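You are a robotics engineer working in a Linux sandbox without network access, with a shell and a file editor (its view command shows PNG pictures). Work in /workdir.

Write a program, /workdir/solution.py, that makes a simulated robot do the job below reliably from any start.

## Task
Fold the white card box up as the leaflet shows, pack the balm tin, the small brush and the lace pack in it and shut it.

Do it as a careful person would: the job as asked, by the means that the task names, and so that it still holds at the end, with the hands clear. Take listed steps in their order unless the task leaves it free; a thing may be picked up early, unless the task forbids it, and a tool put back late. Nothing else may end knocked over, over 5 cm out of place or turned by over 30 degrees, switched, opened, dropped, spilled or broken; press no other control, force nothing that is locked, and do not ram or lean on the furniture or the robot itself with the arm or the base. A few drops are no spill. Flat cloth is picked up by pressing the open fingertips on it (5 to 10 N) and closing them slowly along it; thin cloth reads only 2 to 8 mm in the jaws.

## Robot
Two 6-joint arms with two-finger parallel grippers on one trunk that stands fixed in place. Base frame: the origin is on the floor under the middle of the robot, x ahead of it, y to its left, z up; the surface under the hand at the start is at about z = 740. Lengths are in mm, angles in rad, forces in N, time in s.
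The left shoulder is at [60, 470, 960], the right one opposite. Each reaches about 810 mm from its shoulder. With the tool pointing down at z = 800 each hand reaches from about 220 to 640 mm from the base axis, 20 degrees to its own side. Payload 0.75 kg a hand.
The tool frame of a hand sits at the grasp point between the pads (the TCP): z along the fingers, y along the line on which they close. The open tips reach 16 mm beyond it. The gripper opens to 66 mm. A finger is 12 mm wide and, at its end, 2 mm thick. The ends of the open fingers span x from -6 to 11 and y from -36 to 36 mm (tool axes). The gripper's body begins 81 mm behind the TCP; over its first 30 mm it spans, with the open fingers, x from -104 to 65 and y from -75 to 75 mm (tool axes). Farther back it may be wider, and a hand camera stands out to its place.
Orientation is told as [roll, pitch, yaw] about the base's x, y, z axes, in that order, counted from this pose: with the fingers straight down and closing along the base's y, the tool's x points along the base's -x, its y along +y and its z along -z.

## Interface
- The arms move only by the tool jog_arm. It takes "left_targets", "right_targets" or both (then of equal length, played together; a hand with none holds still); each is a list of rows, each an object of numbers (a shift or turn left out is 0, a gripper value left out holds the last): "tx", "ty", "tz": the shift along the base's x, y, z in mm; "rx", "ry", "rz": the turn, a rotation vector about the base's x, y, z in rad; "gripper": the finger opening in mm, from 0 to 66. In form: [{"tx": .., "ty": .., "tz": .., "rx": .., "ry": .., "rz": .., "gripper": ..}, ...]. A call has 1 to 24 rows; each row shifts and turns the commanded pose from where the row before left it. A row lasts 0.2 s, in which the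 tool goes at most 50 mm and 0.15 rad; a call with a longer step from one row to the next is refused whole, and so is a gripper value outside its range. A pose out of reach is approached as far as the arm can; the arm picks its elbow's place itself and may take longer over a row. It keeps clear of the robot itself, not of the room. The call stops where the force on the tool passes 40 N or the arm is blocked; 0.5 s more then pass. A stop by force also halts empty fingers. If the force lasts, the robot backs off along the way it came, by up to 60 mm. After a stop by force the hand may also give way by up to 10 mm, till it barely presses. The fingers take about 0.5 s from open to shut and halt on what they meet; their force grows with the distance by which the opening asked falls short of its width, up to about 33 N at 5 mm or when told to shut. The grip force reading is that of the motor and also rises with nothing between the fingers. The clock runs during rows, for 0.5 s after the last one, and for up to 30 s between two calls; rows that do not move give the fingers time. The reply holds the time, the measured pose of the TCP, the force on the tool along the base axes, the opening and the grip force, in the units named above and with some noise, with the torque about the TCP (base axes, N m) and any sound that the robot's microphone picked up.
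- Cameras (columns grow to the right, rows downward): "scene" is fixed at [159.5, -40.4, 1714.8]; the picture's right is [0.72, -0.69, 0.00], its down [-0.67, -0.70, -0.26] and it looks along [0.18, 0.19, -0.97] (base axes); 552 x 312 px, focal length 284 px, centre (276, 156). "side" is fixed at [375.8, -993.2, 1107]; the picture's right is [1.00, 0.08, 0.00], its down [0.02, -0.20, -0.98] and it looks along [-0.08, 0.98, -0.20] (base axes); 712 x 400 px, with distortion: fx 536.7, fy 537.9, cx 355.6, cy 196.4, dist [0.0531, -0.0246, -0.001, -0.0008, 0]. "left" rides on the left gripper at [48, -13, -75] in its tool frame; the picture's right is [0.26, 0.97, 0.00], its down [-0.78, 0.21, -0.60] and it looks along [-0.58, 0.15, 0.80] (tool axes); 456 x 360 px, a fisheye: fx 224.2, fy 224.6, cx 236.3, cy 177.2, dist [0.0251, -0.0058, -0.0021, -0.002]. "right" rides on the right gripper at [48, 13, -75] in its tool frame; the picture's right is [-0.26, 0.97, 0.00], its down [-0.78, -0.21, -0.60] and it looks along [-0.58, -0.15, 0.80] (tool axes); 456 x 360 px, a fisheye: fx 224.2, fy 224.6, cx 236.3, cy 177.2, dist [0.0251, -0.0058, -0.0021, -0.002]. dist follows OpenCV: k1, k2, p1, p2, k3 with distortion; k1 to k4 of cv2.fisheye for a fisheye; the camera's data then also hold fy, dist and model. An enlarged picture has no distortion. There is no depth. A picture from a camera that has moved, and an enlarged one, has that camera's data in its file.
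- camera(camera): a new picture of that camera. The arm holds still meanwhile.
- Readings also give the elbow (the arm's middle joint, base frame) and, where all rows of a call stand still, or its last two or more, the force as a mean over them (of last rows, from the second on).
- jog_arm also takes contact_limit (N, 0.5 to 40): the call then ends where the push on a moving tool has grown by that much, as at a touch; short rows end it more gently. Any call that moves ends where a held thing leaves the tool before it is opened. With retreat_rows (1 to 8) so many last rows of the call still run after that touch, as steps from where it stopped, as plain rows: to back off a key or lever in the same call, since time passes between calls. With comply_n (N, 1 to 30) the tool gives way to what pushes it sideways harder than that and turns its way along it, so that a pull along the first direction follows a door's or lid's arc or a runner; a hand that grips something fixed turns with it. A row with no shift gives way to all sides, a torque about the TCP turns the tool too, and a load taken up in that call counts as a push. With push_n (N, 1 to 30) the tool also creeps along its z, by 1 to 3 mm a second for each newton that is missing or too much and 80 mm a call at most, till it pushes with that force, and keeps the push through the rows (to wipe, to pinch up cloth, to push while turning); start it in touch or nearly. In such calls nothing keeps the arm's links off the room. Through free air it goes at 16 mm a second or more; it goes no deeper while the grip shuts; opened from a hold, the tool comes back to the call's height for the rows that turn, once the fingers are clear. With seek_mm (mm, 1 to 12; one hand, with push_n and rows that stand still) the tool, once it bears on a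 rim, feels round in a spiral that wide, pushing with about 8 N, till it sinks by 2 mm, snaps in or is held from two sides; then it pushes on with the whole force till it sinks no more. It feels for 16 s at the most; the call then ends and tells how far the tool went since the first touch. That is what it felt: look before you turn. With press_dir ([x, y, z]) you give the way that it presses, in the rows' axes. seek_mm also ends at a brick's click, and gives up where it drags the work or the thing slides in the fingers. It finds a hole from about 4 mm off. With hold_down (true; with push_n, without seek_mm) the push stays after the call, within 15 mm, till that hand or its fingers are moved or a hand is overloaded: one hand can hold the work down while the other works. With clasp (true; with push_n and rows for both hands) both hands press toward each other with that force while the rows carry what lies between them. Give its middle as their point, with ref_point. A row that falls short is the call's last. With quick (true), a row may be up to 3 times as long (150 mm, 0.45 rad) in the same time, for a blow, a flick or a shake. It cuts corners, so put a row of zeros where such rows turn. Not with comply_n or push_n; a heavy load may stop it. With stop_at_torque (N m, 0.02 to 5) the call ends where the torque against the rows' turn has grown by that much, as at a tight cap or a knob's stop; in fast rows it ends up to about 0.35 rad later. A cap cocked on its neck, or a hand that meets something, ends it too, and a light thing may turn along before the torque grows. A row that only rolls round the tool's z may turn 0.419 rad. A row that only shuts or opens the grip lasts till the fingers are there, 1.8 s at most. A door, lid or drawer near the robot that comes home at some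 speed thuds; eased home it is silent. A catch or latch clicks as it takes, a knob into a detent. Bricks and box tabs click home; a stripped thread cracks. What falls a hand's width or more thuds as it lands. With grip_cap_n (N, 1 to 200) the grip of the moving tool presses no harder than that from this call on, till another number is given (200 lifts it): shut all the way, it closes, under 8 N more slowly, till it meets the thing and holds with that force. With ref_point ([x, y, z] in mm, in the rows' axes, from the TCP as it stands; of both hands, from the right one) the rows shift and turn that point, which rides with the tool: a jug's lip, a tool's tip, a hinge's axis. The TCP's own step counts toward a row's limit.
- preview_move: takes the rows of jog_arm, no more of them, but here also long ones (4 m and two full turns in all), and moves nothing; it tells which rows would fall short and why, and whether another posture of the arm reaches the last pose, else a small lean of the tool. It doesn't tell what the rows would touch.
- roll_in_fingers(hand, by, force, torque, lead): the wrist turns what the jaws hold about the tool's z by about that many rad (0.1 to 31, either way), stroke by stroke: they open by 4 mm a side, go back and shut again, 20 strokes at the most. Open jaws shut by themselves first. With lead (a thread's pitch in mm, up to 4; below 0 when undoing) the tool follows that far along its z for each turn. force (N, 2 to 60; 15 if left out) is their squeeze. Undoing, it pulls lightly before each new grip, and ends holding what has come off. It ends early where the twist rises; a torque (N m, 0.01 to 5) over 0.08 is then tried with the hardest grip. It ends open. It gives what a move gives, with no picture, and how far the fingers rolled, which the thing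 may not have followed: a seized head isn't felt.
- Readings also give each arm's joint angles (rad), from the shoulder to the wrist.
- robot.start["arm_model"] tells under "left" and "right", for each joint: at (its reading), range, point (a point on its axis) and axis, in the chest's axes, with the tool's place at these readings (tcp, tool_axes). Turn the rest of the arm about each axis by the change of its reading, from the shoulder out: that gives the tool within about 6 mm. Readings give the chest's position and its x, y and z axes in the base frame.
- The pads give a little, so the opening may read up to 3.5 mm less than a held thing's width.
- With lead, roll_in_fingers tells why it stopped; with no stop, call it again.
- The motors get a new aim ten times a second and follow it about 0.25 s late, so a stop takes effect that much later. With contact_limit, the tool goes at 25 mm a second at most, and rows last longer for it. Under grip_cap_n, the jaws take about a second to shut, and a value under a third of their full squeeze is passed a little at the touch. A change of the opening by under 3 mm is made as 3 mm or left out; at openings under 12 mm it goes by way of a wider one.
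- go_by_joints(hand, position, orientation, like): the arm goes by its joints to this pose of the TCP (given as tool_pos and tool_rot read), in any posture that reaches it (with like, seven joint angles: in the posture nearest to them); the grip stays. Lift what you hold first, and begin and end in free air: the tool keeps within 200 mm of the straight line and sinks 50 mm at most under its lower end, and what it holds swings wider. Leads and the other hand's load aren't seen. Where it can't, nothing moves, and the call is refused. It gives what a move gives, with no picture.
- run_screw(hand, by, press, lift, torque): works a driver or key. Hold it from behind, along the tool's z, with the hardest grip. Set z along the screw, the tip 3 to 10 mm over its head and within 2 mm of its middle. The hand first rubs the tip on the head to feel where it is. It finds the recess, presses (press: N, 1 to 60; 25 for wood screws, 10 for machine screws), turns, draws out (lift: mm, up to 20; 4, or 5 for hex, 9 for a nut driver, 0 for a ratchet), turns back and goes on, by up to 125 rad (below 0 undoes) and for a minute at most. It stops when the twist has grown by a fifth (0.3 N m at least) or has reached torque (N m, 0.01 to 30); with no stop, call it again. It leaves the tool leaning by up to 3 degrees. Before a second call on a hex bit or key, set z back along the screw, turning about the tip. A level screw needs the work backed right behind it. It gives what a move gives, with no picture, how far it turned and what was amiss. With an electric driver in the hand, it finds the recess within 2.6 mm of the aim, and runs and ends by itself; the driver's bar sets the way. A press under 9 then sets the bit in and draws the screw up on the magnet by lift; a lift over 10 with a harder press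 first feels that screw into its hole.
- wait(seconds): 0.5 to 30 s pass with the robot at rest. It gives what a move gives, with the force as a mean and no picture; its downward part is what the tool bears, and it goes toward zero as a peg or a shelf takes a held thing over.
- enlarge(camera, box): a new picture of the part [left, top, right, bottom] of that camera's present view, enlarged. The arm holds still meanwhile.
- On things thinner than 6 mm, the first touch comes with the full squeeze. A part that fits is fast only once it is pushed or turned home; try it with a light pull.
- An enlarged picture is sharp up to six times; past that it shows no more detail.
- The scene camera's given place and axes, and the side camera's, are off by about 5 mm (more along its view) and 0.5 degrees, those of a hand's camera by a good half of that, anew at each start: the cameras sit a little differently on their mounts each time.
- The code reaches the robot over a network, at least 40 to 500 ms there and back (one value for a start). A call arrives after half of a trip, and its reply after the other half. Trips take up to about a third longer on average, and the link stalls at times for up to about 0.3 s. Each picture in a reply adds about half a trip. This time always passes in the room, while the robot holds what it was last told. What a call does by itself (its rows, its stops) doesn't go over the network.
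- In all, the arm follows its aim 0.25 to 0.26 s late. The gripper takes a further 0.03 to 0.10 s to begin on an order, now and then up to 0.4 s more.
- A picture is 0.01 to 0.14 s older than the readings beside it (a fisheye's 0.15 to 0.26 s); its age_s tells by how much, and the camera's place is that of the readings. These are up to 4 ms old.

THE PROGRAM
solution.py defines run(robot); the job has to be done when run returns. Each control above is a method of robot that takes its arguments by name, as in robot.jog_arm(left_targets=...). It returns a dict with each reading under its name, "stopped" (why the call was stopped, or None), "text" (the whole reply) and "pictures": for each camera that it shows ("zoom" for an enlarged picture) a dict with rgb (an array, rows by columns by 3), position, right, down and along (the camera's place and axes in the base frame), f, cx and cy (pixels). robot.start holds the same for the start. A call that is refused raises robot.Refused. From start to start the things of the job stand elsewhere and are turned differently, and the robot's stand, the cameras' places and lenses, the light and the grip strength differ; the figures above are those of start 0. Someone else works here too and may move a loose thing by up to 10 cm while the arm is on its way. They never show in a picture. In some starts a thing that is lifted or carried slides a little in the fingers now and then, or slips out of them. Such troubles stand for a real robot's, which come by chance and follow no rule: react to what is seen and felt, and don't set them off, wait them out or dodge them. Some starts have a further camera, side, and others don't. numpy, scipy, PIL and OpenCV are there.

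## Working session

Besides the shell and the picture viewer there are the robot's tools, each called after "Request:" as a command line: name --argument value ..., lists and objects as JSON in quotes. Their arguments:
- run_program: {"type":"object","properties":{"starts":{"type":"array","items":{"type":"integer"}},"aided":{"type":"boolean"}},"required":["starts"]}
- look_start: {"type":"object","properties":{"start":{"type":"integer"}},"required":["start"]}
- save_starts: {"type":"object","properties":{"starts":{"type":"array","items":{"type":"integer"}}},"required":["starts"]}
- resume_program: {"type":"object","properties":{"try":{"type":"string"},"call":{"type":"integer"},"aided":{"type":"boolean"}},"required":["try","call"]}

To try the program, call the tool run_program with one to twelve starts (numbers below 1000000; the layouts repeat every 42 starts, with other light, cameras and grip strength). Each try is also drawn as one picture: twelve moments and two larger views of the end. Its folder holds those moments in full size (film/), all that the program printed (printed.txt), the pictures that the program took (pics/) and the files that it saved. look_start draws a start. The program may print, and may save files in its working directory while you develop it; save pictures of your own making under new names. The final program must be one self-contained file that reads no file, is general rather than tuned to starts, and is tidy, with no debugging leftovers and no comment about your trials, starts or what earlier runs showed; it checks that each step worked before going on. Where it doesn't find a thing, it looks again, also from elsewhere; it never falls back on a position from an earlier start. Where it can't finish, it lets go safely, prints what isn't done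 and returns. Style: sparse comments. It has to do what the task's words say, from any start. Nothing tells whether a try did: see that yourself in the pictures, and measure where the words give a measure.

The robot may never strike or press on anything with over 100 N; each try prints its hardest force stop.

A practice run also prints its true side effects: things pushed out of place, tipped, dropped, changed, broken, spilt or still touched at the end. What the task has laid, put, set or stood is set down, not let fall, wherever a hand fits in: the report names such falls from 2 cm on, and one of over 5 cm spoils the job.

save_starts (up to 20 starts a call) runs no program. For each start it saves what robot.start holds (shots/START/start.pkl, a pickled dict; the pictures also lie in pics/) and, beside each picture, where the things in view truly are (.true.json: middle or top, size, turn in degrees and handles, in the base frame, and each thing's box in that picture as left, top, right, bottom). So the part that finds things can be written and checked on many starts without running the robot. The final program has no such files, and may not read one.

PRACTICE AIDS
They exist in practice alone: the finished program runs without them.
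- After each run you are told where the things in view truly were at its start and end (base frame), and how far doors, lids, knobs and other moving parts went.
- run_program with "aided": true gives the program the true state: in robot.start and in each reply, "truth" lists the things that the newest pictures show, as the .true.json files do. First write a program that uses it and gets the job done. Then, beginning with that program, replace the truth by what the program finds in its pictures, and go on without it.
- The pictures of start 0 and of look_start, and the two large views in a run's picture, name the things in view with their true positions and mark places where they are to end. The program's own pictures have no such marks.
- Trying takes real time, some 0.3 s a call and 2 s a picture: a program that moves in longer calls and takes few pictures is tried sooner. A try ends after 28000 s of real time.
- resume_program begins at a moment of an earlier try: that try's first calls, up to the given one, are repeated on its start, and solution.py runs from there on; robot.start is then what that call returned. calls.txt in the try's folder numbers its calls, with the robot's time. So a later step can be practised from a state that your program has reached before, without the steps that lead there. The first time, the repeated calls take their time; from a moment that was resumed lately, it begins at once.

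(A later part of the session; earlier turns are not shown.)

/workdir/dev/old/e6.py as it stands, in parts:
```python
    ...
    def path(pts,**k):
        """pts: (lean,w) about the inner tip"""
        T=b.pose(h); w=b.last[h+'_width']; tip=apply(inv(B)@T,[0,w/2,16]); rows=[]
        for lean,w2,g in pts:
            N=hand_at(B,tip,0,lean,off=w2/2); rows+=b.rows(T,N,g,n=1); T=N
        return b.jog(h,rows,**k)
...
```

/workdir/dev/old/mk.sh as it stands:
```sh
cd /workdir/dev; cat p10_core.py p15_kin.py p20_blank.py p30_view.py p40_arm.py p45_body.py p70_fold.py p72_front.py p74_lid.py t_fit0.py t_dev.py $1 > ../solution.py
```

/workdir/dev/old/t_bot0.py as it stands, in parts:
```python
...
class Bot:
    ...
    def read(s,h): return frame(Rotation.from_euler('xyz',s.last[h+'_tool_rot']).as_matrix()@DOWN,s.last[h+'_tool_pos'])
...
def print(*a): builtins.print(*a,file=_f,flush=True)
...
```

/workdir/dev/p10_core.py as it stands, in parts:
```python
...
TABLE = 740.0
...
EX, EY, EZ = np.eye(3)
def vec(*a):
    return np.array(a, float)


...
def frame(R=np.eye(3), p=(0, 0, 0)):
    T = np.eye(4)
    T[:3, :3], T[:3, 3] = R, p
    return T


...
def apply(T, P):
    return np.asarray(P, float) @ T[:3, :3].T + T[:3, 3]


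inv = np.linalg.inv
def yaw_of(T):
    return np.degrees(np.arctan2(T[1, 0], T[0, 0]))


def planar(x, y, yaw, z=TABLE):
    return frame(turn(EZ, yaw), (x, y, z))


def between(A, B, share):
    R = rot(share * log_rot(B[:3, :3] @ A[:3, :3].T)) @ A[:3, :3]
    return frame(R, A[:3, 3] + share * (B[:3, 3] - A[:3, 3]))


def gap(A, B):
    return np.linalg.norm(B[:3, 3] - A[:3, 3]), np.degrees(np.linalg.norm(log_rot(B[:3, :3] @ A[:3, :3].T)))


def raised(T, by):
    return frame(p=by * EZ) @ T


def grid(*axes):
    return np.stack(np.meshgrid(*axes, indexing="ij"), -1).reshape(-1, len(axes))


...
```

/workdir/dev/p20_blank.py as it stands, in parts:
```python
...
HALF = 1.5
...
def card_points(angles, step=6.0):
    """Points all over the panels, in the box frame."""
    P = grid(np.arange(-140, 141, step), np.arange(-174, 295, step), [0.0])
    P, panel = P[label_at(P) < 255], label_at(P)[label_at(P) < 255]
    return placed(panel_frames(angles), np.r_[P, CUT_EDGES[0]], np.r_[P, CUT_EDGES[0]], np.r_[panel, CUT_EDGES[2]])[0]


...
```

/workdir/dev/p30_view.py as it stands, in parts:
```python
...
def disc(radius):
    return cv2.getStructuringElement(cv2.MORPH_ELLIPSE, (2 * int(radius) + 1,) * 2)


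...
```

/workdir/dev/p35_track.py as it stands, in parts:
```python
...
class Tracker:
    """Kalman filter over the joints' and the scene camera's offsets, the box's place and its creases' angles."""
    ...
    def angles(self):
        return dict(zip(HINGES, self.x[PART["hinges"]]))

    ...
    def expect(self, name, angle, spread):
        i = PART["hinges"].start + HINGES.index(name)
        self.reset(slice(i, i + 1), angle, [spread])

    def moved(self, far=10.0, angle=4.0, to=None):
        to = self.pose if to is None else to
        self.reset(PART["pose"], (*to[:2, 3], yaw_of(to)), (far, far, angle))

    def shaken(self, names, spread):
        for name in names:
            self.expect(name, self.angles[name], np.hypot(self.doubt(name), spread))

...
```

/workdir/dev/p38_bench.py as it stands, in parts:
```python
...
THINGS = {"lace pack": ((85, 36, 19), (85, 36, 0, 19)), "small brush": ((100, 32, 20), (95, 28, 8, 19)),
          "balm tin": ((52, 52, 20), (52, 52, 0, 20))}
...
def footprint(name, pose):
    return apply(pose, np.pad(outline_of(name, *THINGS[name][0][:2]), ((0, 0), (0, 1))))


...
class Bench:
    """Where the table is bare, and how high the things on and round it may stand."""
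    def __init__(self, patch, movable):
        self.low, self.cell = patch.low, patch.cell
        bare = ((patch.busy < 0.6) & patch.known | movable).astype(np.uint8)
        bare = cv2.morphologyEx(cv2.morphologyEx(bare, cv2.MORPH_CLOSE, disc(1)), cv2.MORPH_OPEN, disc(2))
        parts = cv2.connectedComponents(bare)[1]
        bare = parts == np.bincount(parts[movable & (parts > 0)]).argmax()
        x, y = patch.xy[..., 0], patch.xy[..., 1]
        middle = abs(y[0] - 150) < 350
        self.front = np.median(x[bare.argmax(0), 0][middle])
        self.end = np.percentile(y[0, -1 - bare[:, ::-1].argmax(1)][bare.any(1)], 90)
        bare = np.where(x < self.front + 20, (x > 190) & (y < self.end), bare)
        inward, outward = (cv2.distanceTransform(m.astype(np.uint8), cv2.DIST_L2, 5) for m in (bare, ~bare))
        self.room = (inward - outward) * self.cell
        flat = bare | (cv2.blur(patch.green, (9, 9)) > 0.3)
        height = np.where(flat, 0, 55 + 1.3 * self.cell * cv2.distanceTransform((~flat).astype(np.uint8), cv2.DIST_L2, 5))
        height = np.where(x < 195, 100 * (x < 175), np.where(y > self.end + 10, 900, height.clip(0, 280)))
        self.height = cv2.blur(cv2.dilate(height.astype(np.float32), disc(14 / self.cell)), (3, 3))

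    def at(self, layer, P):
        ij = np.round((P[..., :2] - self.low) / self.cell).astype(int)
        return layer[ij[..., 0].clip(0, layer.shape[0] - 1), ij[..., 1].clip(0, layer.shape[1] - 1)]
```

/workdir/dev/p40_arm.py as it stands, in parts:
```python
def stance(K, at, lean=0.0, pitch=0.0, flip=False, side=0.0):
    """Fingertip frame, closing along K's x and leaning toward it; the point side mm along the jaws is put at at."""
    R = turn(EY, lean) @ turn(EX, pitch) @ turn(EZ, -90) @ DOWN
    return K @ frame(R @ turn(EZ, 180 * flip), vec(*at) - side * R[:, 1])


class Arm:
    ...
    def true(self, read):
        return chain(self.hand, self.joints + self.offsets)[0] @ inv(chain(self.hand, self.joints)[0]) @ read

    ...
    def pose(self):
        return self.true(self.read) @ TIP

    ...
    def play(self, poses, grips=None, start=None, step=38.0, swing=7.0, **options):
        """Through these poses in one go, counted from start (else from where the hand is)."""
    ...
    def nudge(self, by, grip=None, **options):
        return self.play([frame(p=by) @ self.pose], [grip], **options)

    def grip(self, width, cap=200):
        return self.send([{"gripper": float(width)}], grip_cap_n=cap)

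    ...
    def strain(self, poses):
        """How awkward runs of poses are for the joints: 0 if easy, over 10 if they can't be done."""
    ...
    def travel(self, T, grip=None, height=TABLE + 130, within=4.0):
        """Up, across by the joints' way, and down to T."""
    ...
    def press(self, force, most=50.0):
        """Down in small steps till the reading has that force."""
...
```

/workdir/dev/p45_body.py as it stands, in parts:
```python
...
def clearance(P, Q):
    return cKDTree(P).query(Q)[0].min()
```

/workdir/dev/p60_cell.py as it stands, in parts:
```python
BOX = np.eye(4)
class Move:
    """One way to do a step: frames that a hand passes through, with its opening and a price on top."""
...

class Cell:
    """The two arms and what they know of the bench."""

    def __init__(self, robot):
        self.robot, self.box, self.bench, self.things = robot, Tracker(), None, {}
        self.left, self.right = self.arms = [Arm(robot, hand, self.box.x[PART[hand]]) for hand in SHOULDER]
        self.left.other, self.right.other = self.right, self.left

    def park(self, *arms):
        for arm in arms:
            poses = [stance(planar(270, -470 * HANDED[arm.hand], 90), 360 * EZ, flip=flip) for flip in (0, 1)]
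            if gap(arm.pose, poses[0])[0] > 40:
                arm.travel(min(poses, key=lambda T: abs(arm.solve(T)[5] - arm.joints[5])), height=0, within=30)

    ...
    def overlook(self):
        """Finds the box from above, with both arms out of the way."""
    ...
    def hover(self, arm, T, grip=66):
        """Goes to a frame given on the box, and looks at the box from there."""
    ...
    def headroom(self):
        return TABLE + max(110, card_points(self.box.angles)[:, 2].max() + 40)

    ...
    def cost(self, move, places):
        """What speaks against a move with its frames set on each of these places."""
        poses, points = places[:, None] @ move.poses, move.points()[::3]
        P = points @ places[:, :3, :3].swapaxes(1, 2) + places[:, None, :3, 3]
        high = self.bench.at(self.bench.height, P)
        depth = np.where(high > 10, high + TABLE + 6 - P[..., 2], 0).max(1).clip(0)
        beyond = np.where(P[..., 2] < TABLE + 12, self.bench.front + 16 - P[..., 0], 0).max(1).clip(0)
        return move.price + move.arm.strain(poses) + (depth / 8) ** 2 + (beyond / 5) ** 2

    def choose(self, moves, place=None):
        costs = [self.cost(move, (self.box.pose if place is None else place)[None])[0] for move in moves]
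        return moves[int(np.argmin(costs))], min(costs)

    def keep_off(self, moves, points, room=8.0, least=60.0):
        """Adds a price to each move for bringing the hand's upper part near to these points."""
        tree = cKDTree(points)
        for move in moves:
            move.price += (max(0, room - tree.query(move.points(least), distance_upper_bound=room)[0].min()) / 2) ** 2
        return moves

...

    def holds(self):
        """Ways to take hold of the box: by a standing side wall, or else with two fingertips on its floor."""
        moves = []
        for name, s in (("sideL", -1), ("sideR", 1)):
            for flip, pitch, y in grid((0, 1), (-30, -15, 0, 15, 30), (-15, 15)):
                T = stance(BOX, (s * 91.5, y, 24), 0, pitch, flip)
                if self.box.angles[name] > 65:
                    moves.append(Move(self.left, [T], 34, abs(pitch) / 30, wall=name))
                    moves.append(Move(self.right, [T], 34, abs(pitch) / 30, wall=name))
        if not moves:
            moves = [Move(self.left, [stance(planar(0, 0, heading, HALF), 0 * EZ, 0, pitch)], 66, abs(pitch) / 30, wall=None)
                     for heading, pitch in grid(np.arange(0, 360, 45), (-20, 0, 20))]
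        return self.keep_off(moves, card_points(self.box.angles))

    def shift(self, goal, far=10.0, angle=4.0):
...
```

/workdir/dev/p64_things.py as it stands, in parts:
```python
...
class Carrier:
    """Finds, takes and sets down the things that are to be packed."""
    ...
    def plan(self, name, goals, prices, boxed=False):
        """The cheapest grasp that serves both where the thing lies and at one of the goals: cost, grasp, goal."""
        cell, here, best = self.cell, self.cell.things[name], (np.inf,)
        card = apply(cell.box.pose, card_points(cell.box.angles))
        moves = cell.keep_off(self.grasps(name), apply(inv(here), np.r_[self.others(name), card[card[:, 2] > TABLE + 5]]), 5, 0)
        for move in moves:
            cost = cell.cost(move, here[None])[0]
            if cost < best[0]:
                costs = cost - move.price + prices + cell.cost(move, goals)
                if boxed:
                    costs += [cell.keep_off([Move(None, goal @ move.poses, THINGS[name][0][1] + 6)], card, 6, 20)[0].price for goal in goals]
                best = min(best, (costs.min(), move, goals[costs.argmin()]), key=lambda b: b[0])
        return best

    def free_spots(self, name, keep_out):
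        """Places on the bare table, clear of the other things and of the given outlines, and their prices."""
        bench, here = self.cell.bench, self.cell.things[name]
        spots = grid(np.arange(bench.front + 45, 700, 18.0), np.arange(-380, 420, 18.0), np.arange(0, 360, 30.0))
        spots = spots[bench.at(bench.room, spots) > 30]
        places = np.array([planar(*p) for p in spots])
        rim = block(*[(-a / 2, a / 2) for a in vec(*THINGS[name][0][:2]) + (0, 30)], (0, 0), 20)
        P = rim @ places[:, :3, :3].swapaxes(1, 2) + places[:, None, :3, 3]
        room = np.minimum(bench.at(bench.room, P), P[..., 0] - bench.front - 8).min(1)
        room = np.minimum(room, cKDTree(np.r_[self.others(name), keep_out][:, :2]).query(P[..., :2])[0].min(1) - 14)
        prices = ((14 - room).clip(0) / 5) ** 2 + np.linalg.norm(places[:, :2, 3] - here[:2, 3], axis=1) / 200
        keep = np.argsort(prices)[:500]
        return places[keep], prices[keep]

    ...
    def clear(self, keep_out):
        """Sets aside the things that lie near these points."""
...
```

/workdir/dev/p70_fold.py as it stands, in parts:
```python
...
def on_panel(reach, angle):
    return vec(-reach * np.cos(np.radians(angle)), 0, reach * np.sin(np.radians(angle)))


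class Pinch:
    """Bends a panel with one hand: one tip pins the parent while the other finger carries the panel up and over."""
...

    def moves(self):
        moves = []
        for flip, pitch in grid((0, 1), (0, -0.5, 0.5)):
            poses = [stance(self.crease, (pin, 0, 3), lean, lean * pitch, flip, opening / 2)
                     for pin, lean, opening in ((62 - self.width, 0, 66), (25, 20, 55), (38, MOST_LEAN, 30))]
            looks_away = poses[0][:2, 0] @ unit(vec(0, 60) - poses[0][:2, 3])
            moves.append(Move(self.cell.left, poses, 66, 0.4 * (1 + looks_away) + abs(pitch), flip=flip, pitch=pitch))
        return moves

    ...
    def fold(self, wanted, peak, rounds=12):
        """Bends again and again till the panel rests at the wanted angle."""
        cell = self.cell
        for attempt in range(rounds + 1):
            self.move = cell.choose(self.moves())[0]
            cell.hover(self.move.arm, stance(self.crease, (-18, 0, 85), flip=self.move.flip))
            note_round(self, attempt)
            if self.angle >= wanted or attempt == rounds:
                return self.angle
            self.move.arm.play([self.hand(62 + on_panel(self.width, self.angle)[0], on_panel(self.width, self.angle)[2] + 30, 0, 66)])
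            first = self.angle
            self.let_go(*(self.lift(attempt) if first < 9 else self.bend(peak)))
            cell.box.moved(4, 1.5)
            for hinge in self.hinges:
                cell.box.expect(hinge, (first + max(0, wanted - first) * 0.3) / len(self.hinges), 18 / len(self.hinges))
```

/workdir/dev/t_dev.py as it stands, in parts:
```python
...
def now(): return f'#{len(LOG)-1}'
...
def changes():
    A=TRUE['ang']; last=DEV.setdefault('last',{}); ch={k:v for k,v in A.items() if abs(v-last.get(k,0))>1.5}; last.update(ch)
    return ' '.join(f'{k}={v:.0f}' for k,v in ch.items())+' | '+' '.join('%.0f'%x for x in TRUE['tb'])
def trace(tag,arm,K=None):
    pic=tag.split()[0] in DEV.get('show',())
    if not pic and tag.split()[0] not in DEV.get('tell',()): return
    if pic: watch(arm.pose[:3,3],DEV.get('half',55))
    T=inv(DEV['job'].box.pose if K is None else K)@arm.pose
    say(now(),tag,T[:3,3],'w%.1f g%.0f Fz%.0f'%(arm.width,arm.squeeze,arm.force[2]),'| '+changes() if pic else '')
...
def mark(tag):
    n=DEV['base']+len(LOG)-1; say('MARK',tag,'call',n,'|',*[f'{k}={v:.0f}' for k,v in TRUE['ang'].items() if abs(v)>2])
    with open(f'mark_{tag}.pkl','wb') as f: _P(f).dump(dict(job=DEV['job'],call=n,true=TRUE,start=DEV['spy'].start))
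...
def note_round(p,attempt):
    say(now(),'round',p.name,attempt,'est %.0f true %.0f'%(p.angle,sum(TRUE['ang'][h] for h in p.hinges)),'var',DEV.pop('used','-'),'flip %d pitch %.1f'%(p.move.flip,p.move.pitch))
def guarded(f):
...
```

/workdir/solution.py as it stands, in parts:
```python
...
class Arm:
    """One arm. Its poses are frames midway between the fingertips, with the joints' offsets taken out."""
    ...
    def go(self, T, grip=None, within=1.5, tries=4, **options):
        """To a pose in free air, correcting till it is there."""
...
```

```bash
cd /workdir/dev; python3 - <<'E'
def sub(f,a,b):
    s=open(f).read(); assert a in s,(f,a[:40]); open(f,'w').write(s.replace(a,b))
sub('p38_bench.py','''        self.height = cv2.blur(cv2.dilate(height.astype(np.float32), disc(14 / self.cell)), (3, 3))
''','''        self.height = cv2.blur(cv2.dilate(height.astype(np.float32), disc(14 / self.cell)), (3, 3))
        self.fixed = self.room, self.height

    def clutter(self, outlines):
        """Counts these low things among the obstacles, in place of those given before."""
        free = np.ones(self.room.shape, np.uint8)
        for P in outlines:
            cv2.fillConvexPoly(free, np.round((P[:, :2] - self.low)[:, ::-1] / self.cell).astype(np.int32), 0)
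        far = cv2.distanceTransform(free, cv2.DIST_L2, 5) * self.cell
        self.room, self.height = np.minimum(self.fixed[0], far), np.maximum(self.fixed[1], 22 * (far < 10))
''')
s=open('p60_cell.py').read(); i=s.index('    def choose'); j=s.index('    def holds')
s=s[:i]+'''    def rank(self, ways, places):
        """The cost of each way (a price, and a move for one hand or for each) at each place."""
        costs = {move: self.cost(move, places) for move in {move for way in ways for move in way[1:]}}
        return np.array([price + sum(costs[move] for move in moves) for price, *moves in ways])

    def choose(self, ways):
        return ways[self.rank(ways, self.box.pose[None]).argmin()][1:]

    def place_for(self, steps, later=(), angles=None, start=None):
        """The best place for the box: the steps (each a list of ways) have to go well there, the later ones should."""
        start, bench = self.box.pose if start is None else start, self.bench
        spots = np.r_[[(*start[:2, 3], yaw_of(start))], grid(np.arange(275, 600, 15.0), np.arange(-60, 420, 15.0), np.arange(-45, 46, 9.0))]
        outline = card_points(angles or self.box.angles, 14)
        outline = outline[outline[:, 2] < 70][::5]
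        places, halfway = (np.array([planar(*p, TABLE + HALF) for p in s]) for s in (spots, (spots + spots[0]) / 2))
        room, passing = (bench.at(bench.room, spread_over(T, outline)).min(1) for T in (places, halfway))
        total = ((20 - room).clip(0) / 6) ** 2 + ((min(8, room[0]) - passing).clip(0) / 4) ** 2
        total += ((bench.front + 70 - spots[:, 0]).clip(0) / 5) ** 2 + 1.5 + np.linalg.norm(spots[:, :2] - spots[0, :2], axis=1) / 200
        total[0] = 0
        for weight, most, group in ((1.0, np.inf, steps), (0.3, 8.0, later)):
            for ways in group:
                keep = total <= np.partition(total, min(len(total) - 1, 60))[:61].max() + 10
                places, total = places[keep], total[keep]
                total += weight * self.rank(ways, places).min(0).clip(0, most)
        DEV["total"] = total.min()
        return places[total.argmin()]

    def ready_for(self, steps, later=()):
        for _ in range(3):
            goal = self.place_for(steps, later)
            if gap(goal, self.box.pose)[0] < 12 and gap(goal, self.box.pose)[1] < 5:
                return
            say(now(), "shift to", goal[:2, 3], round(yaw_of(goal)), round(DEV["total"], 1))
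            self.shift(goal)

    def pin(self, move):
        """Holds the box down with two fingertips."""
        self.hover(move.arm, raised(move.poses[0], 70), move.opening)
        move.arm.go(raised(self.box.pose @ move.poses[0], 8), within=4, tries=2)
        move.arm.press(20)

    def unpin(self, move):
        move.arm.play([move.arm.pose @ frame(p=-25 * EZ), raised(move.arm.pose @ frame(p=-60 * EZ), 25)])

'''+s[j:]
s=s.replace('''class Cell:''','''def spread_over(places, points):
    return points @ places[:, :3, :3].swapaxes(1, 2) + places[:, None, :3, 3]


def nearness(tree, points, room):
    return (max(0, room - tree.query(points, distance_upper_bound=room)[0].min()) / (room / 4)) ** 2


def keep_off(moves, points, room=8.0, least=60.0):
    """Adds a price to each move for bringing the hand, from so far above its tips on, near to these points."""
    tree = cKDTree(points)
    for move in moves:
        move.price += nearness(tree, move.points(least), room)
    return moves


def alone(moves):
    return [(0, move) for move in moves]


def together(first, second):
    trees, points = [cKDTree(move.points()) for move in first], [move.points() for move in second]
    return [(nearness(tree, P, 32), a, b) for a, tree in zip(first, trees) for b, P in zip(second, points)]


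def pins(arm, xs, ys, pitches, angles):
    moves = [Move(arm, [stance(BOX, (x, y, HALF), 0, pitch, flip)], 60, abs(pitch) / 40) for x, y, pitch, flip in grid(xs, ys, pitches, (0, 1))]
    card = card_points(angles)
    return keep_off(moves, card[card[:, 2] > 8], 8, 0)


class Cell:''')
s=s.replace("self.keep_off(","keep_off(")
s=s.replace('''        poses, points = places[:, None] @ move.poses, move.points()[::3]
        P = points @ places[:, :3, :3].swapaxes(1, 2) + places[:, None, :3, 3]
''','''        poses, points = places[:, None] @ move.poses, move.points()
        P = spread_over(places, np.r_[points[points[:, 2] < 30], points[::7]])
''')
open('p60_cell.py','w').write(s)
sub('p64_things.py','cell.keep_off(','keep_off(')
sub('p64_things.py','rim @ places[:, :3, :3].swapaxes(1, 2) + places[:, None, :3, 3]','spread_over(places, rim)')
sub('p70_fold.py','def moves(self):','def ways(self):')
sub('p70_fold.py','        return moves\n','        return alone(moves)\n')
sub('p70_fold.py','self.move = cell.choose(self.moves())[0]','self.move, = cell.choose(self.ways())')
E
cat >> p70_fold.py <<'E'
class Ear:
    """Sweeps an ear in with one finger while the other backs its side wall, then shuts the jaws on both."""

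    def __init__(self, cell, name):
        self.cell, self.name = cell, name
        self.side, self.end = (1 if name[-1] == "R" else -1), (1 if name[0] == "b" else -1)

    def hand(self, along, inner, outer, pitch, flip, wall=82.0):
        """The fingers so far along the wall from the ear's crease, and so far inside it."""
        x = self.side * (91.5 - on_panel(38, wall)[0] - (inner + outer) / 2)
        return stance(BOX, (x, self.end * (68.2 - along) + 10 * np.tan(np.radians(pitch)), 27), 0, pitch, flip)

    def ways(self, angles):
        arm = self.cell.left if self.end > 0 else self.cell.right
        sweeps = [Move(arm, [self.hand(*at, pitch, flip) for at in ((-32, -12, -12), (0, 28, -8), (31, 22, -6))], 30,
                       (pitch / 20) ** 2, pitch=pitch, flip=flip) for pitch, flip in grid(-self.end * vec(0, 12, 24), (0, 1))]
        return together(sweeps, pins(arm.other, -self.side * vec(0, 25), -self.end * vec(30, 50), self.end * vec(15, 30), angles))

    def sweep(self, move, shut):
        box, arm = self.cell.box, move.arm
        first, wall = box.angles[self.name], box.angles["side" + self.name[-1]]

        def hand(along, inner, outer):
            return box.pose @ self.hand(along, inner, outer, move.pitch, move.flip, wall)

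        def follow(steps):
            arm.play([hand(*step) for step in steps], [inner - outer for _, inner, outer in steps], grip_cap_n=25)

        def circling(angle):
            along, _, inner = on_panel(34, angle) - 6 * EZ
            return along, inner, min(inner, -8)
        start = circling(first - 22)
        arm.go(raised(hand(*start), 36), start[1] - start[2], 3)
        arm.go(hand(*start), within=3, tries=2)
        trace("behind", arm)
        follow([circling(a) for a in np.arange(first - 10, 91, 9)] + [(along, 28 - along / 5, -7) for along in (8, 16, 24, 31)])
        arm.go(hand(31, 22, -6), within=2.5, tries=2)
        trace("swept", arm)
        arm.play([hand(31, shut - 2, -2)] * 3, [shut] * 3, grip_cap_n=16)
        trace("shut", arm)
        follow([(31, 22, -6), (20, 24, -7), (8, 27, -8), (-4, 28, -8), (-13, 28, -8)])
        arm.nudge(45 * EZ)

    def fold(self, wanted=87, rounds=5):
        cell, shut = self.cell, 15.0
        move, pin = cell.choose(self.ways(cell.box.angles))
        view = self.hand(0, 20, -8, move.pitch, move.flip)
        cell.park(move.arm)
        cell.pin(pin)
        for attempt in range(rounds + 1):
            cell.hover(move.arm, raised(view, 62))
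            say(now(), "ear", self.name, attempt, "est %.0f true %.0f" % (cell.box.angles[self.name], TRUE["ang"][self.name]), move.pitch, move.flip, changes())
            if cell.box.angles[self.name] >= wanted or attempt == rounds:
                break
            pin.arm.press(18)
            self.sweep(move, shut)
            cell.box.moved(3, 1.5)
            cell.box.expect(self.name, 84, 12)
            cell.box.shaken(["side" + self.name[-1]], 3)
            shut = max(6, shut - 3)
        cell.unpin(pin)


E
cat > p72_front.py <<'E'
def on_front(front, over, along):
    """A point on the inner wall's outer face, in the front crease's frame."""
    return (on_panel(49, front) + on_panel(6.9, front + over / 2) + on_panel(along, front + over)
            + on_panel(HALF, front + over - 90))


class Front:
    """Raises the front wall, rolls the inner wall over the ears and presses its tabs home."""
    CREASE = planar(-56, -71.5, 90, 0)

    def __init__(self, cell):
        self.cell, self.arm, self.helper = cell, cell.right, cell.left

    def local(self, at, lean, opening=0.0):
        return stance(self.CREASE, at, lean, 0, True, opening / 2)

    def hand(self, *step):
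        return self.cell.box.pose @ self.local(*step)

    def rolling(self, angles):
        roll = Move(self.arm, [self.local(*step) for step in (((-125, 0, 8), -22), ((25, 0, 55), -22, 58), ((8, 0, 30), -10, 10))], 30)
        return together([roll], pins(self.helper, (-20, 10), (25, 40), (-20, -30), angles))

    def locking(self):
        presses = [Move(self.helper, [stance(BOX, (79, -66, 52), lean, pitch, True)], 0, (10 - lean) / 10 + (pitch + 20) ** 2 / 100)
                   for lean, pitch in grid((10, 3), (-20, -30))]
        return together([Move(self.arm, [self.local((8.5, 0, 18), 0, 10)], 10)], presses)

    def follow(self, steps):
        """Steps of (place of the inner tip, lean, opening)."""
        self.arm.play([self.hand(*step) for step in steps], [step[2] for step in steps], grip_cap_n=30)

    def raise_wall(self):
        """With a fingertip under the inner wall. If that lies too low, it is only bent some more."""
        arm, hand, A = self.arm, self.hand, self.cell.box.angles
        first, bent = A["front"], A["top"] + A["inner"]
        depth = min(21.0, on_front(first, bent, 47.6)[2] - 3)

        def raising(a):
            over = bent + (max(bent, 50) - bent) * (a - first) / (88 - first)
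            at = on_front(a, over, 47.6) + on_panel(-depth, max(90, a + over)) + 6 * np.cos(np.radians(a)) * EX
            return at, -22, np.interp(a, (first + 10, 88), (0, 58)) if depth > 18 else 0
        at = raising(first)[0]
        arm.go(hand(at - 22 * EX + 8 * EZ, -22), 0, within=3)
        arm.go(hand(at - 11 * EX + 2 * EZ, -22), within=2, tries=2)
        arm.play([hand(at + 3 * EZ, -22)], step=5)
        trace("under", arm)
        stops = np.linspace(first, 88 if depth > 18 else 55, 6)
        for a, b in zip(stops, stops[1:]):
            self.follow([raising(x) for x in np.linspace(a, b, 4)[1:]])
            trace("raised", arm)
        if depth <= 18:
            arm.play([hand(raising(x)[0] - 10 * EX, -22) for x in (40, 25)] + [hand((-125, 0, 70), -15)])
        return depth > 18

    def tip(self):
        return apply(inv(self.cell.box.pose @ self.CREASE) @ self.arm.pose, -EY * self.arm.width / 2)

    def roll_over(self, pin):
        arm = self.arm
        for over in range(62, 165, 10):
            at = on_front(88, over, np.interp(over, (60, 90), (28, 33)))
            lean = np.interp(over, (120, 160), (-22, 0))
            opening = np.interp(over, (95, 120), (58, (at[0] + 3) / np.cos(np.radians(lean))))
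            for _ in range(4):
                self.follow([(at, lean, opening)])
                if self.tip()[2] < at[2] + 4 or arm.force[2] > 28:
                    break
            trace("over %d" % over, arm)
            if over == 122:
                self.cell.unpin(pin)
        self.follow([((8.5, 0, 18), 0, 10)])
        arm.grip(0, 12)
        trace("squeezed", arm)

    def lock(self, press):
        helper, T = self.helper, self.cell.box.pose @ press.poses[0]
        helper.go(T @ frame(p=-90 * EZ), 0, 6, 2)
        helper.go(raised(T, 11), 0, 2)
        clicks = ""
        for force in (8, 14, 20, 26, 32):
            helper.press(force, 20)
            clicks += helper.heard
            trace("ridge", helper)
        helper.play([T @ frame(p=-70 * EZ)])
        self.arm.grip(50)
        self.arm.nudge(70 * EZ)

    def fold(self):
        cell, box = self.cell, self.cell.box
        _, pin = cell.choose(self.rolling(box.angles))
        cell.park(self.arm)
        cell.pin(pin)
        for _ in range(4):
            cell.hover(self.arm, self.local((-113, 0, 70), -15), 0)
            pin.arm.press(18)
            if self.raise_wall():
                break
            box.expect("front", 22, 10)
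            box.shaken(("top", "inner"), 5)
        self.roll_over(pin)
        self.lock(cell.choose(self.locking())[1])
        box.moved(4, 2)
        for name, angle in LOCKED.items():
            box.expect(name, angle, 2)


LOCKED = {"front": 90, "top": 79, "inner": 100, "sideL": 89, "sideR": 89, "fearL": 90, "fearR": 90}


E
cat > p74_lid.py <<'E'
def on_lid(back, lid, along, flap=None):
    """A point on the outer face of the lid (or, with its angle given, the flap), in the back crease's frame."""
    if flap is None:
        return on_panel(49.1, back) + on_panel(along, back + lid) + on_panel(HALF, back + lid - 90)
    return (on_panel(49.1, back) + on_panel(133, back + lid) + on_panel(along, back + lid + flap)
            + on_panel(HALF, back + lid + flap - 90))


class Lid:
    """Stands the back wall and the lid up, and shuts the lid."""
    CREASE = planar(0, 71.5, -90, 0)

    def __init__(self, cell):
        self.cell = cell

    def local(self, move, at, lean, opening=0.0):
        """At is the fingertip nearer to the box's front; lean is toward the front."""
        return stance(self.CREASE, at, lean, move.pitch, move.flip, opening / 2)

    def hand(self, move, *step):
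        return self.cell.box.pose @ self.local(move, *step)

    def moves(self, arm, steps, opening):
        moves = [Move(arm, [], opening, (pitch / 14) ** 2, pitch=pitch, flip=flip) for pitch, flip in grid((0, -14, 14), (0, 1))]
        for move in moves:
            move.poses = np.array([self.local(move, *step) for step in steps])
        return moves

    def standing(self, angles):
        lifts = self.moves(self.cell.left, (((-230, 0, 12), -35), ((-40, 0, 165), -35), ((-3, 0, 55), -45)), 0)
        return together(lifts, pins(self.cell.right, (0,), (-5, -20), (10, 22), {**angles, "back": 90, "lid": 15}))

    def shutting(self):
        pushes = self.moves(self.cell.left, (((-75, 0, 75), -50, 48), ((10, 0, 92), -42, 48), ((45, 0, 51), -25, 48)), 48)
        return together(pushes, self.moves(self.cell.right, (((150, 0, 42), 48), ((125, 0, 80), 48), ((115, 0, 52), 30)), 0))

    def stand(self):
        cell, box = self.cell, self.cell.box
        move, pin = cell.choose(self.standing(box.angles))
        arm = move.arm
        cell.park(arm)
        cell.pin(pin)
        cell.hover(arm, self.local(move, (-215, 0, 100), 0), 0)
        pin.arm.press(18)
        back, lid, flap = (box.angles[name] for name in ("back", "lid", "flap"))

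        def lifting(share):
            a, b = back + share * (50 - back), lid + share * (42 - lid)
            at = on_lid(a, b, 40.4, flap + min(8, 50 * share)) + on_panel(-18, max(70, a + b + flap)) + on_panel(-6, a + b) * (1 - share)
            return self.hand(move, at + share * (on_lid(a, b, 125) - at) * share, -35)
        out = box.pose[:3, 1]
        arm.go(frame(p=30 * out + 45 * EZ) @ lifting(0), within=5, tries=2)
        arm.go(frame(p=24 * out + 3 * EZ) @ lifting(0), within=3)
        arm.play([lifting(0)], step=8)
        trace("under", arm)
        for k in range(4):
            arm.play([lifting((k + j / 5) / 4) for j in range(1, 6)])
            trace("lifted", arm)
        for a, b, along in ((60, 35, 90), (72, 26, 50), (84, 20, 15), (92, 18, 3)):
            arm.play([self.hand(move, on_lid(a, b, along), -45)], step=10)
            trace("stood", arm)
        arm.go(self.hand(move, on_lid(92, 18, 3), -45), within=2, tries=2)
        trace("stood", arm)
        arm.play([self.hand(move, on_lid(a, 18, 3), -48) for a in (75, 60, 45)] + [self.hand(move, (-110, 0, 55), -50), self.hand(move, (-160, 0, 130), -30)], step=14)
        box.expect("back", 45, 8)
        box.expect("lid", 18, 8)
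        box.shaken(["flap"], 6)
        cell.unpin(pin)

    def shut(self):
        cell, box = self.cell, self.cell.box
        push, tuck = cell.choose(self.shutting())
        cell.hover(tuck.arm, self.local(tuck, (170, 0, 90), 40), 0)
        tuck.arm.go(self.hand(tuck, (158, 0, 42), 48), within=3)
        tuck.arm.go(self.hand(tuck, (147, 0, 40), 48), within=2)
        first, bent, flap = (box.angles[name] for name in ("back", "lid", "flap"))

        def pushing(back, lid):
            return self.hand(push, on_lid(back, lid, 45), np.interp(back + lid, (70, 110, 165), (-50, -42, -25)), 48)

        def tucking(lid, angle):
            return self.hand(tuck, on_lid(90, lid, 24, angle), 48)
        out = box.pose[:3, 1]
        push.arm.travel(frame(p=50 * out + 40 * EZ) @ pushing(first, bent), 48, cell.headroom())
        push.arm.go(frame(p=15 * out) @ pushing(first, bent), within=3)
        for k in range(10):
            push.arm.play([pushing(np.interp(k, (0, 5), (first, 90)), np.interp(k, (0, 5, 9), (bent, 36, 66)))], step=8)
            trace("pushed", push.arm)
        push.arm.go(pushing(90, 66), within=2, tries=2)
        trace("pushed", push.arm)
        tuck.arm.play([self.hand(tuck, at, 48) for at in ((180, 0, 50), (180, 0, 120))])
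        tuck.arm.go(tucking(66, flap - 25), within=3)
        for angle in np.linspace(flap, 108, 5):
            tuck.arm.play([tucking(66, angle)], step=5)
            trace("tucked", tuck.arm)
        for lid in (70, 74, 78):
            tuck.arm.play([tucking(lid, 106)], step=5)
            push.arm.play([pushing(90, lid)], step=5)
            trace("entered", tuck.arm)
        tuck.arm.play([self.hand(tuck, at, 48) for at in ((160, 0, 66), (160, 0, 110))])
        trace("left", tuck.arm)
        push.arm.go(pushing(90, 90), within=2, tries=2)
        trace("down", push.arm)
        tuck.arm.go(self.hand(tuck, (115, 0, 75), 30), within=4)
        tuck.arm.press(18)
        trace("seated", tuck.arm)
        push.arm.play([push.arm.pose @ frame(p=-70 * EZ)])
        trace("off", push.arm)
        tuck.arm.nudge(60 * EZ)
        trace("off", tuck.arm)


E
cat > p90_job.py <<'E'
# panel: the angle at which it has to rest, and how far it is bent for that
BENDS = {"sideL": (80, 140), "sideR": (80, 140), "wingL": (88, 175), "wingR": (88, 175), "flap": (40, 110), "inner": (17, 90)}
WALLS_UP = {"sideL": 82, "sideR": 82, "wingL": 90, "wingR": 90, "flap": 45, "inner": 20}
EARS_IN = {**WALLS_UP, "fearL": 90, "fearR": 90, "bearL": 90, "bearR": 90}
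STANDING = {**EARS_IN, **LOCKED, "back": 45, "lid": 18}
EARS = ("bearL", "bearR", "fearL", "fearR")


class Job(Cell):
    def __init__(self, robot):
        super().__init__(robot)
        self.loose = list(THINGS)

    def note_things(self):
        self.bench.clutter([footprint(name, self.things[name]) for name in self.loose])

    def ear_steps(self):
        return [Ear(self, name).ways(EARS_IN) for name in EARS]

    def front_steps(self):
        return [Front(self).rolling(EARS_IN), Front(self).locking()]

    def make_room(self):
        """Sets aside what lies where the box and the fingers will have to go."""
        first = self.place_for([Pinch(self, name).ways() for name in BENDS])
        second = self.place_for(self.front_steps(), self.ear_steps(), WALLS_UP, first)
        flat, raised_up = card_points({}, 12), np.r_[card_points(WALLS_UP, 12), grid((-75, -56, -37), (-215, -200, -185), [0])]
        swept = [apply(between(a, b, share) @ frame(np.eye(3) * grow), P) for a, b, P, grow in
                 ((self.box.pose, first, flat, 1.12), (first, second, raised_up, 1.12)) for share in np.linspace(0, 1, 7)]
        say("plan", first[:2, 3], round(yaw_of(first)), second[:2, 3], round(yaw_of(second)))
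        Carrier(self).clear(np.vstack(swept))
        self.note_things()

    def bend_panels(self):
        todo = [Pinch(self, name) for name in BENDS]
        while todo:
            if not any(self.box.angles[name] > 65 for name in ("sideL", "sideR")):
                todo[:2] = sorted(todo[:2], key=lambda pinch: self.rank(pinch.ways(), self.box.pose[None]).min())
            pinch = todo.pop(0)
            self.ready_for([pinch.ways()], [other.ways() for other in todo])
            pinch.fold(*BENDS[pinch.name])
            mark(pinch.name)

    def turn_ears(self):
        for k, name in enumerate(EARS):
            steps = self.ear_steps()
            self.ready_for([steps[k]], steps[k + 1:] + self.front_steps())
            Ear(self, name).fold()
            mark(name)

    def close_front(self):
        self.ready_for(self.front_steps())
        Front(self).fold()
        self.overlook()
        mark("front")

    def stand_lid(self):
        self.ready_for([Lid(self).standing(self.box.angles)], [Lid(self).shutting()])
        Lid(self).stand()
        self.overlook()
        mark("stood")

    def shut_lid(self):
        self.ready_for([Lid(self).shutting()])
        Lid(self).shut()


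E
cat > lib.py <<'E'
import glob,pickle,sys,time,json,os
os.makedirs('/tmp/w',exist_ok=True); sys.path.insert(0,'/workdir/dev'); os.chdir('/tmp/w')
for f in sorted(glob.glob('/workdir/dev/p[0-9]*.py'))+['/workdir/dev/t_dev.py','/workdir/dev/t_draw.py']: exec(compile(open(f).read(),f,'exec'))
from mont import mont
say=print; Tracker.update=_update
class FakeArm(Arm):
    def __init__(s,hand,offsets=np.zeros(6)): s.hand=hand; s.offsets=offsets
    def note(s,r): Arm.note(s,{**r,'text':''})
FL,FR=FakeArm('left'),FakeArm('right')
def truth(s):
    T={}
    for f in glob.glob(f'/workdir/shots/{s}/pics/*.true.json'):
        for t in json.load(open(f))['things']: T[t['name']]=t
    return T
def load(path):
    class U(pickle.Unpickler):
        def persistent_load(s,n): return globals()[n]
    return U(open(glob.glob('/workdir/runs/'+path)[0],'rb')).load()
def fmt(T): return '(%.0f %.0f %.0f)'%(*T[:2,3],yaw_of(T))
E
python3 d6.py | cut -c1-100
cat > d8.py <<'E'
exec(open('lib.py').read())
B=pickle.load(open('/tmp/bench.pkl','rb'))
for s in B:
    j=Job.__new__(Job); j.box=Tracker(); j.left,j.right=j.arms=FL,FR; FL.other,FR.other=FR,FL
    j.bench=Bench.__new__(Bench); j.bench.__dict__=B[s][0]; j.box.moved(1,1,B[s][1]); j.things=B[s][2]; t=time.time(); o=[fmt(j.box.pose)]
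    def step(tag,steps,later,ang,start):
        P=j.place_for(steps,later,ang,start); o.append(tag+fmt(P)+' '+','.join('%.0f'%j.rank(w,P[None]).min() for w in list(steps)+list(later))); return P
    A=step('A',[Pinch(j,n).ways() for n in BENDS],[],None,None)
    P=step('P',j.front_steps(),j.ear_steps(),WALLS_UP,A)
    D=step('D',[Lid(j).standing({**EARS_IN,**LOCKED})],[],{**EARS_IN,**LOCKED},P)
    S=step('S',[Lid(j).shutting()],[],STANDING,D)
    print(s,'e%.0f'%j.bench.front,*o,'%.0fs'%(time.time()-t))
E
python3 d8.py
```

```text
0 lace 5 1 1 q0.56 smal 3 3 -1 q0.86 balm 3 0 0 q0.85 | e202 end637 1.0s | balm -1 -4 0 q0.83 smal -
2 lace 1 1 0 q0.65 smal 0 3 1 q0.82 balm -1 1 0 q0.80 | e178 end634 0.9s | balm -1 -2 0 q0.79 smal -
3 lace 2 0 -1 q0.66 smal -5 0 -2 q0.85 balm -4 -2 0 q0.72 | e193 end784 1.0s | balm -1 2 0 q0.73 lac
6 lace -5 2 -2 q0.54 smal -3 2 1 q0.81 balm -2 -1 0 q0.88 | e295 end736 0.9s | smal 0 2 1 q0.78 balm
7 lace -7 0 2 q0.45 smal -2 3 -3 q0.79 balm -6 -1 0 q0.63 | e196 end637 1.0s | balm -4 -1 0 q0.81 sm
9 lace 0 5 2 q0.63 smal -3 1 0 q0.85 balm -2 5 0 q0.81 | e199 end640 0.9s | smal 2 9 0 q0.84 balm 1 
12 lace 10 5 3 q0.41 smal 5 7 0 q0.79 balm 4 -1 0 q0.66 | e205 end637 1.0s | balm 5 1 0 q0.82 smal 4
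15 lace -8 1 2 q0.40 smal -6 5 -3 q0.76 balm -9 -3 0 q0.67 | e292 end634 1.0s | balm -4 -1 0 q0.83 s
16 lace -6 0 4 q0.54 smal -6 1 -1 q0.82 balm -6 1 0 q0.79 | e241 end685 0.9s | balm 1 6 0 q0.77 lace
17 lace -1 -1 -1 q0.56 smal 0 3 0 q0.82 balm 0 -2 0 q0.78 | e244 end688 0.9s | lace -4 4 1 q0.77 bal
18 lace -2 1 2 q0.56 smal -5 5 -1 q0.88 balm -3 1 0 q0.78 | e196 end637 1.0s | balm 0 1 0 q0.79 smal
19 lace 2 1 -1 q0.69 smal -3 5 -1 q0.82 balm -2 1 0 q0.75 | e193 end631 0.9s | balm 6 4 0 q0.76 smal
0 e202 (343 210 -23) A(380 180 -9) 0,1,0,1,0,0 P(335 105 0) 10,3,8,7,7,12 D(305 60 0) 0 S(305 60 0) 0 5s
2 e178 (346 145 -12) A(380 180 -9) 0,1,0,1,0,0 P(335 105 0) 10,3,8,7,7,12 D(305 60 0) 0 S(305 60 0) 0 5s
3 e193 (316 292 9) A(365 150 0) 1,1,0,1,0,2 P(305 135 0) 10,5,106,7,104,15 D(305 60 0) 0 S(305 60 0) 1 3s
6 e295 (456 330 29) A(470 330 0) 0,1,0,1,0,0 P(380 105 0) 10,6,10,8,7,34 D(365 30 -9) 0 S(365 30 -9) 0 6s
7 e196 (446 195 36) A(410 210 0) 0,1,0,1,0,0 P(335 105 0) 10,3,8,7,7,12 D(305 60 0) 0 S(305 60 0) 0 5s
9 e199 (470 234 15) A(440 270 9) 0,1,0,1,0,0 P(335 105 0) 10,3,8,7,7,12 D(305 60 0) 0 S(305 60 0) 0 6s
12 e205 (398 302 -7) A(425 225 0) 0,1,0,1,0,0 P(335 105 0) 10,3,8,7,7,12 D(335 45 0) 0 S(335 45 0) 0 6s
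15 e292 (477 198 -0) A(455 255 0) 0,1,0,1,0,0 P(380 105 0) 10,6,10,8,7,34 D(365 30 -9) 0 S(365 30 -9) 0 6s
16 e241 (511 264 0) A(455 285 9) 0,1,0,1,0,0 P(335 105 0) 10,3,8,7,7,12 D(320 45 0) 0 S(320 45 0) 0 6s
17 e244 (424 256 28) A(410 210 0) 0,1,0,1,0,0 P(335 105 0) 10,3,8,7,7,12 D(320 45 0) 0 S(320 45 0) 0 6s
18 e196 (346 213 -16) A(380 180 -9) 0,1,0,1,0,0 P(335 105 0) 10,3,8,7,7,12 D(305 60 0) 0 S(305 60 0) 0 6s
19 e193 (361 262 18) A(380 165 9) 0,1,1,1,0,3 P(335 105 0) 10,3,8,7,7,12 D(305 60 0) 0 S(305 60 0) 0 4s
```

```bash
cd /workdir/dev; cat > d9.py <<'E'
exec(open('lib.py').read())
B=pickle.load(open('/tmp/bench.pkl','rb'))
for s,P in ((0,planar(350,105,0,741.5)),(6,planar(380,105,0,741.5))):
    j=Job.__new__(Job); j.box=Tracker(); j.left,j.right=j.arms=FL,FR; FL.other,FR.other=FR,FL
    j.bench=Bench.__new__(Bench); j.bench.__dict__=B[s][0]
    for nm,w in zip(('roll','lock')+EARS,j.front_steps()+j.ear_steps()):
        r=j.rank(w,P[None])[:,0]; k=r.argmin(); pr,*ms=w[k]
        print(s,nm,'%.1f pair %.1f gap %.0f'%(r[k],pr,clearance(ms[0].points(),ms[1].points())),*['| %s price %.1f strain %.1f all %.1f at %s z %s fish %s'%(m.arm.hand[0],m.price,m.arm.strain(P@m.poses),j.cost(m,P[None])[0],m.poses[0][:2,3].round(),(-m.poses[0][:2,2]).round(1),m.poses[0][:2,0].round()) for m in ms])
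E
python3 d9.py
```

```text
0 roll 9.7 pair 0.0 gap 32 | r price 0.0 strain 1.0 all 1.0 at [ -56. -196.] z [-0.  -0.4] fish [1. 0.] | l price 8.6 strain 0.0 all 8.6 at [10. 25.] z [-0.   0.5] fish [ 0. -1.]
0 lock 3.8 pair 3.2 gap 18 | r price 0.0 strain 0.7 all 0.7 at [-56. -68.] z [-0. -0.] fish [1. 0.] | l price 0.0 strain 0.0 all 0.0 at [ 79. -66.] z [0.2 0.3] fish [ 0. -1.]
0 bearL 8.4 pair 0.5 gap 26 | l price 0.4 strain 0.1 all 0.5 at [-109.   98.] z [-0.   0.2] fish [-0.  1.] | r price 6.5 strain 0.9 all 7.4 at [  0. -50.] z [-0.  -0.3] fish [-0.  1.]
0 bearR 6.8 pair 0.0 gap 33 | l price 0.4 strain 0.0 all 0.4 at [109.  98.] z [-0.   0.2] fish [ 0. -1.] | r price 6.2 strain 0.2 all 6.4 at [-25. -50.] z [-0.  -0.3] fish [-0.  1.]
0 fearL 7.3 pair 0.0 gap 33 | r price 0.4 strain 0.0 all 0.4 at [-109.  -98.] z [-0.  -0.2] fish [-0.  1.] | l price 7.0 strain 0.0 all 7.0 at [25. 50.] z [-0.   0.3] fish [ 0. -1.]
0 fearR 15.5 pair 0.0 gap 44 | r price 1.4 strain 7.9 all 9.3 at [109. -96.] z [-0.  -0.4] fish [-0.  1.] | l price 6.2 strain 0.0 all 6.2 at [-25.  50.] z [-0.   0.3] fish [ 0. -1.]
6 roll 9.9 pair 0.0 gap 32 | r price 0.0 strain 1.3 all 1.3 at [ -56. -196.] z [-0.  -0.4] fish [1. 0.] | l price 8.6 strain 0.0 all 8.6 at [10. 25.] z [-0.   0.5] fish [ 0. -1.]
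6 lock 5.7 pair 3.2 gap 18 | r price 0.0 strain 2.1 all 2.1 at [-56. -68.] z [-0. -0.] fish [1. 0.] | l price 0.0 strain 0.5 all 0.5 at [ 79. -66.] z [0.2 0.3] fish [ 0. -1.]
6 bearL 9.9 pair 0.0 gap 32 | l price 0.4 strain 0.0 all 0.4 at [-109.   98.] z [-0.   0.2] fish [-0.  1.] | r price 9.3 strain 0.2 all 9.5 at [  0. -50.] z [-0.  -0.5] fish [-0.  1.]
6 bearR 7.7 pair 0.0 gap 33 | l price 0.4 strain 0.0 all 0.4 at [109.  98.] z [-0.   0.2] fish [ 0. -1.] | r price 6.2 strain 1.1 all 7.3 at [-25. -50.] z [-0.  -0.3] fish [-0.  1.]
6 fearL 7.4 pair 0.0 gap 33 | r price 0.4 strain 0.0 all 0.4 at [-109.  -98.] z [-0.  -0.2] fish [-0.  1.] | l price 7.0 strain 0.0 all 7.0 at [25. 50.] z [-0.   0.3] fish [ 0. -1.]
6 fearR 34.0 pair 0.0 gap 51 | r price 1.4 strain 26.3 all 27.8 at [109. -96.] z [-0.  -0.4] fish [ 0. -1.] | l price 6.2 strain 0.0 all 6.2 at [-25.  50.] z [-0.   0.3] fish [ 0. -1.]
```

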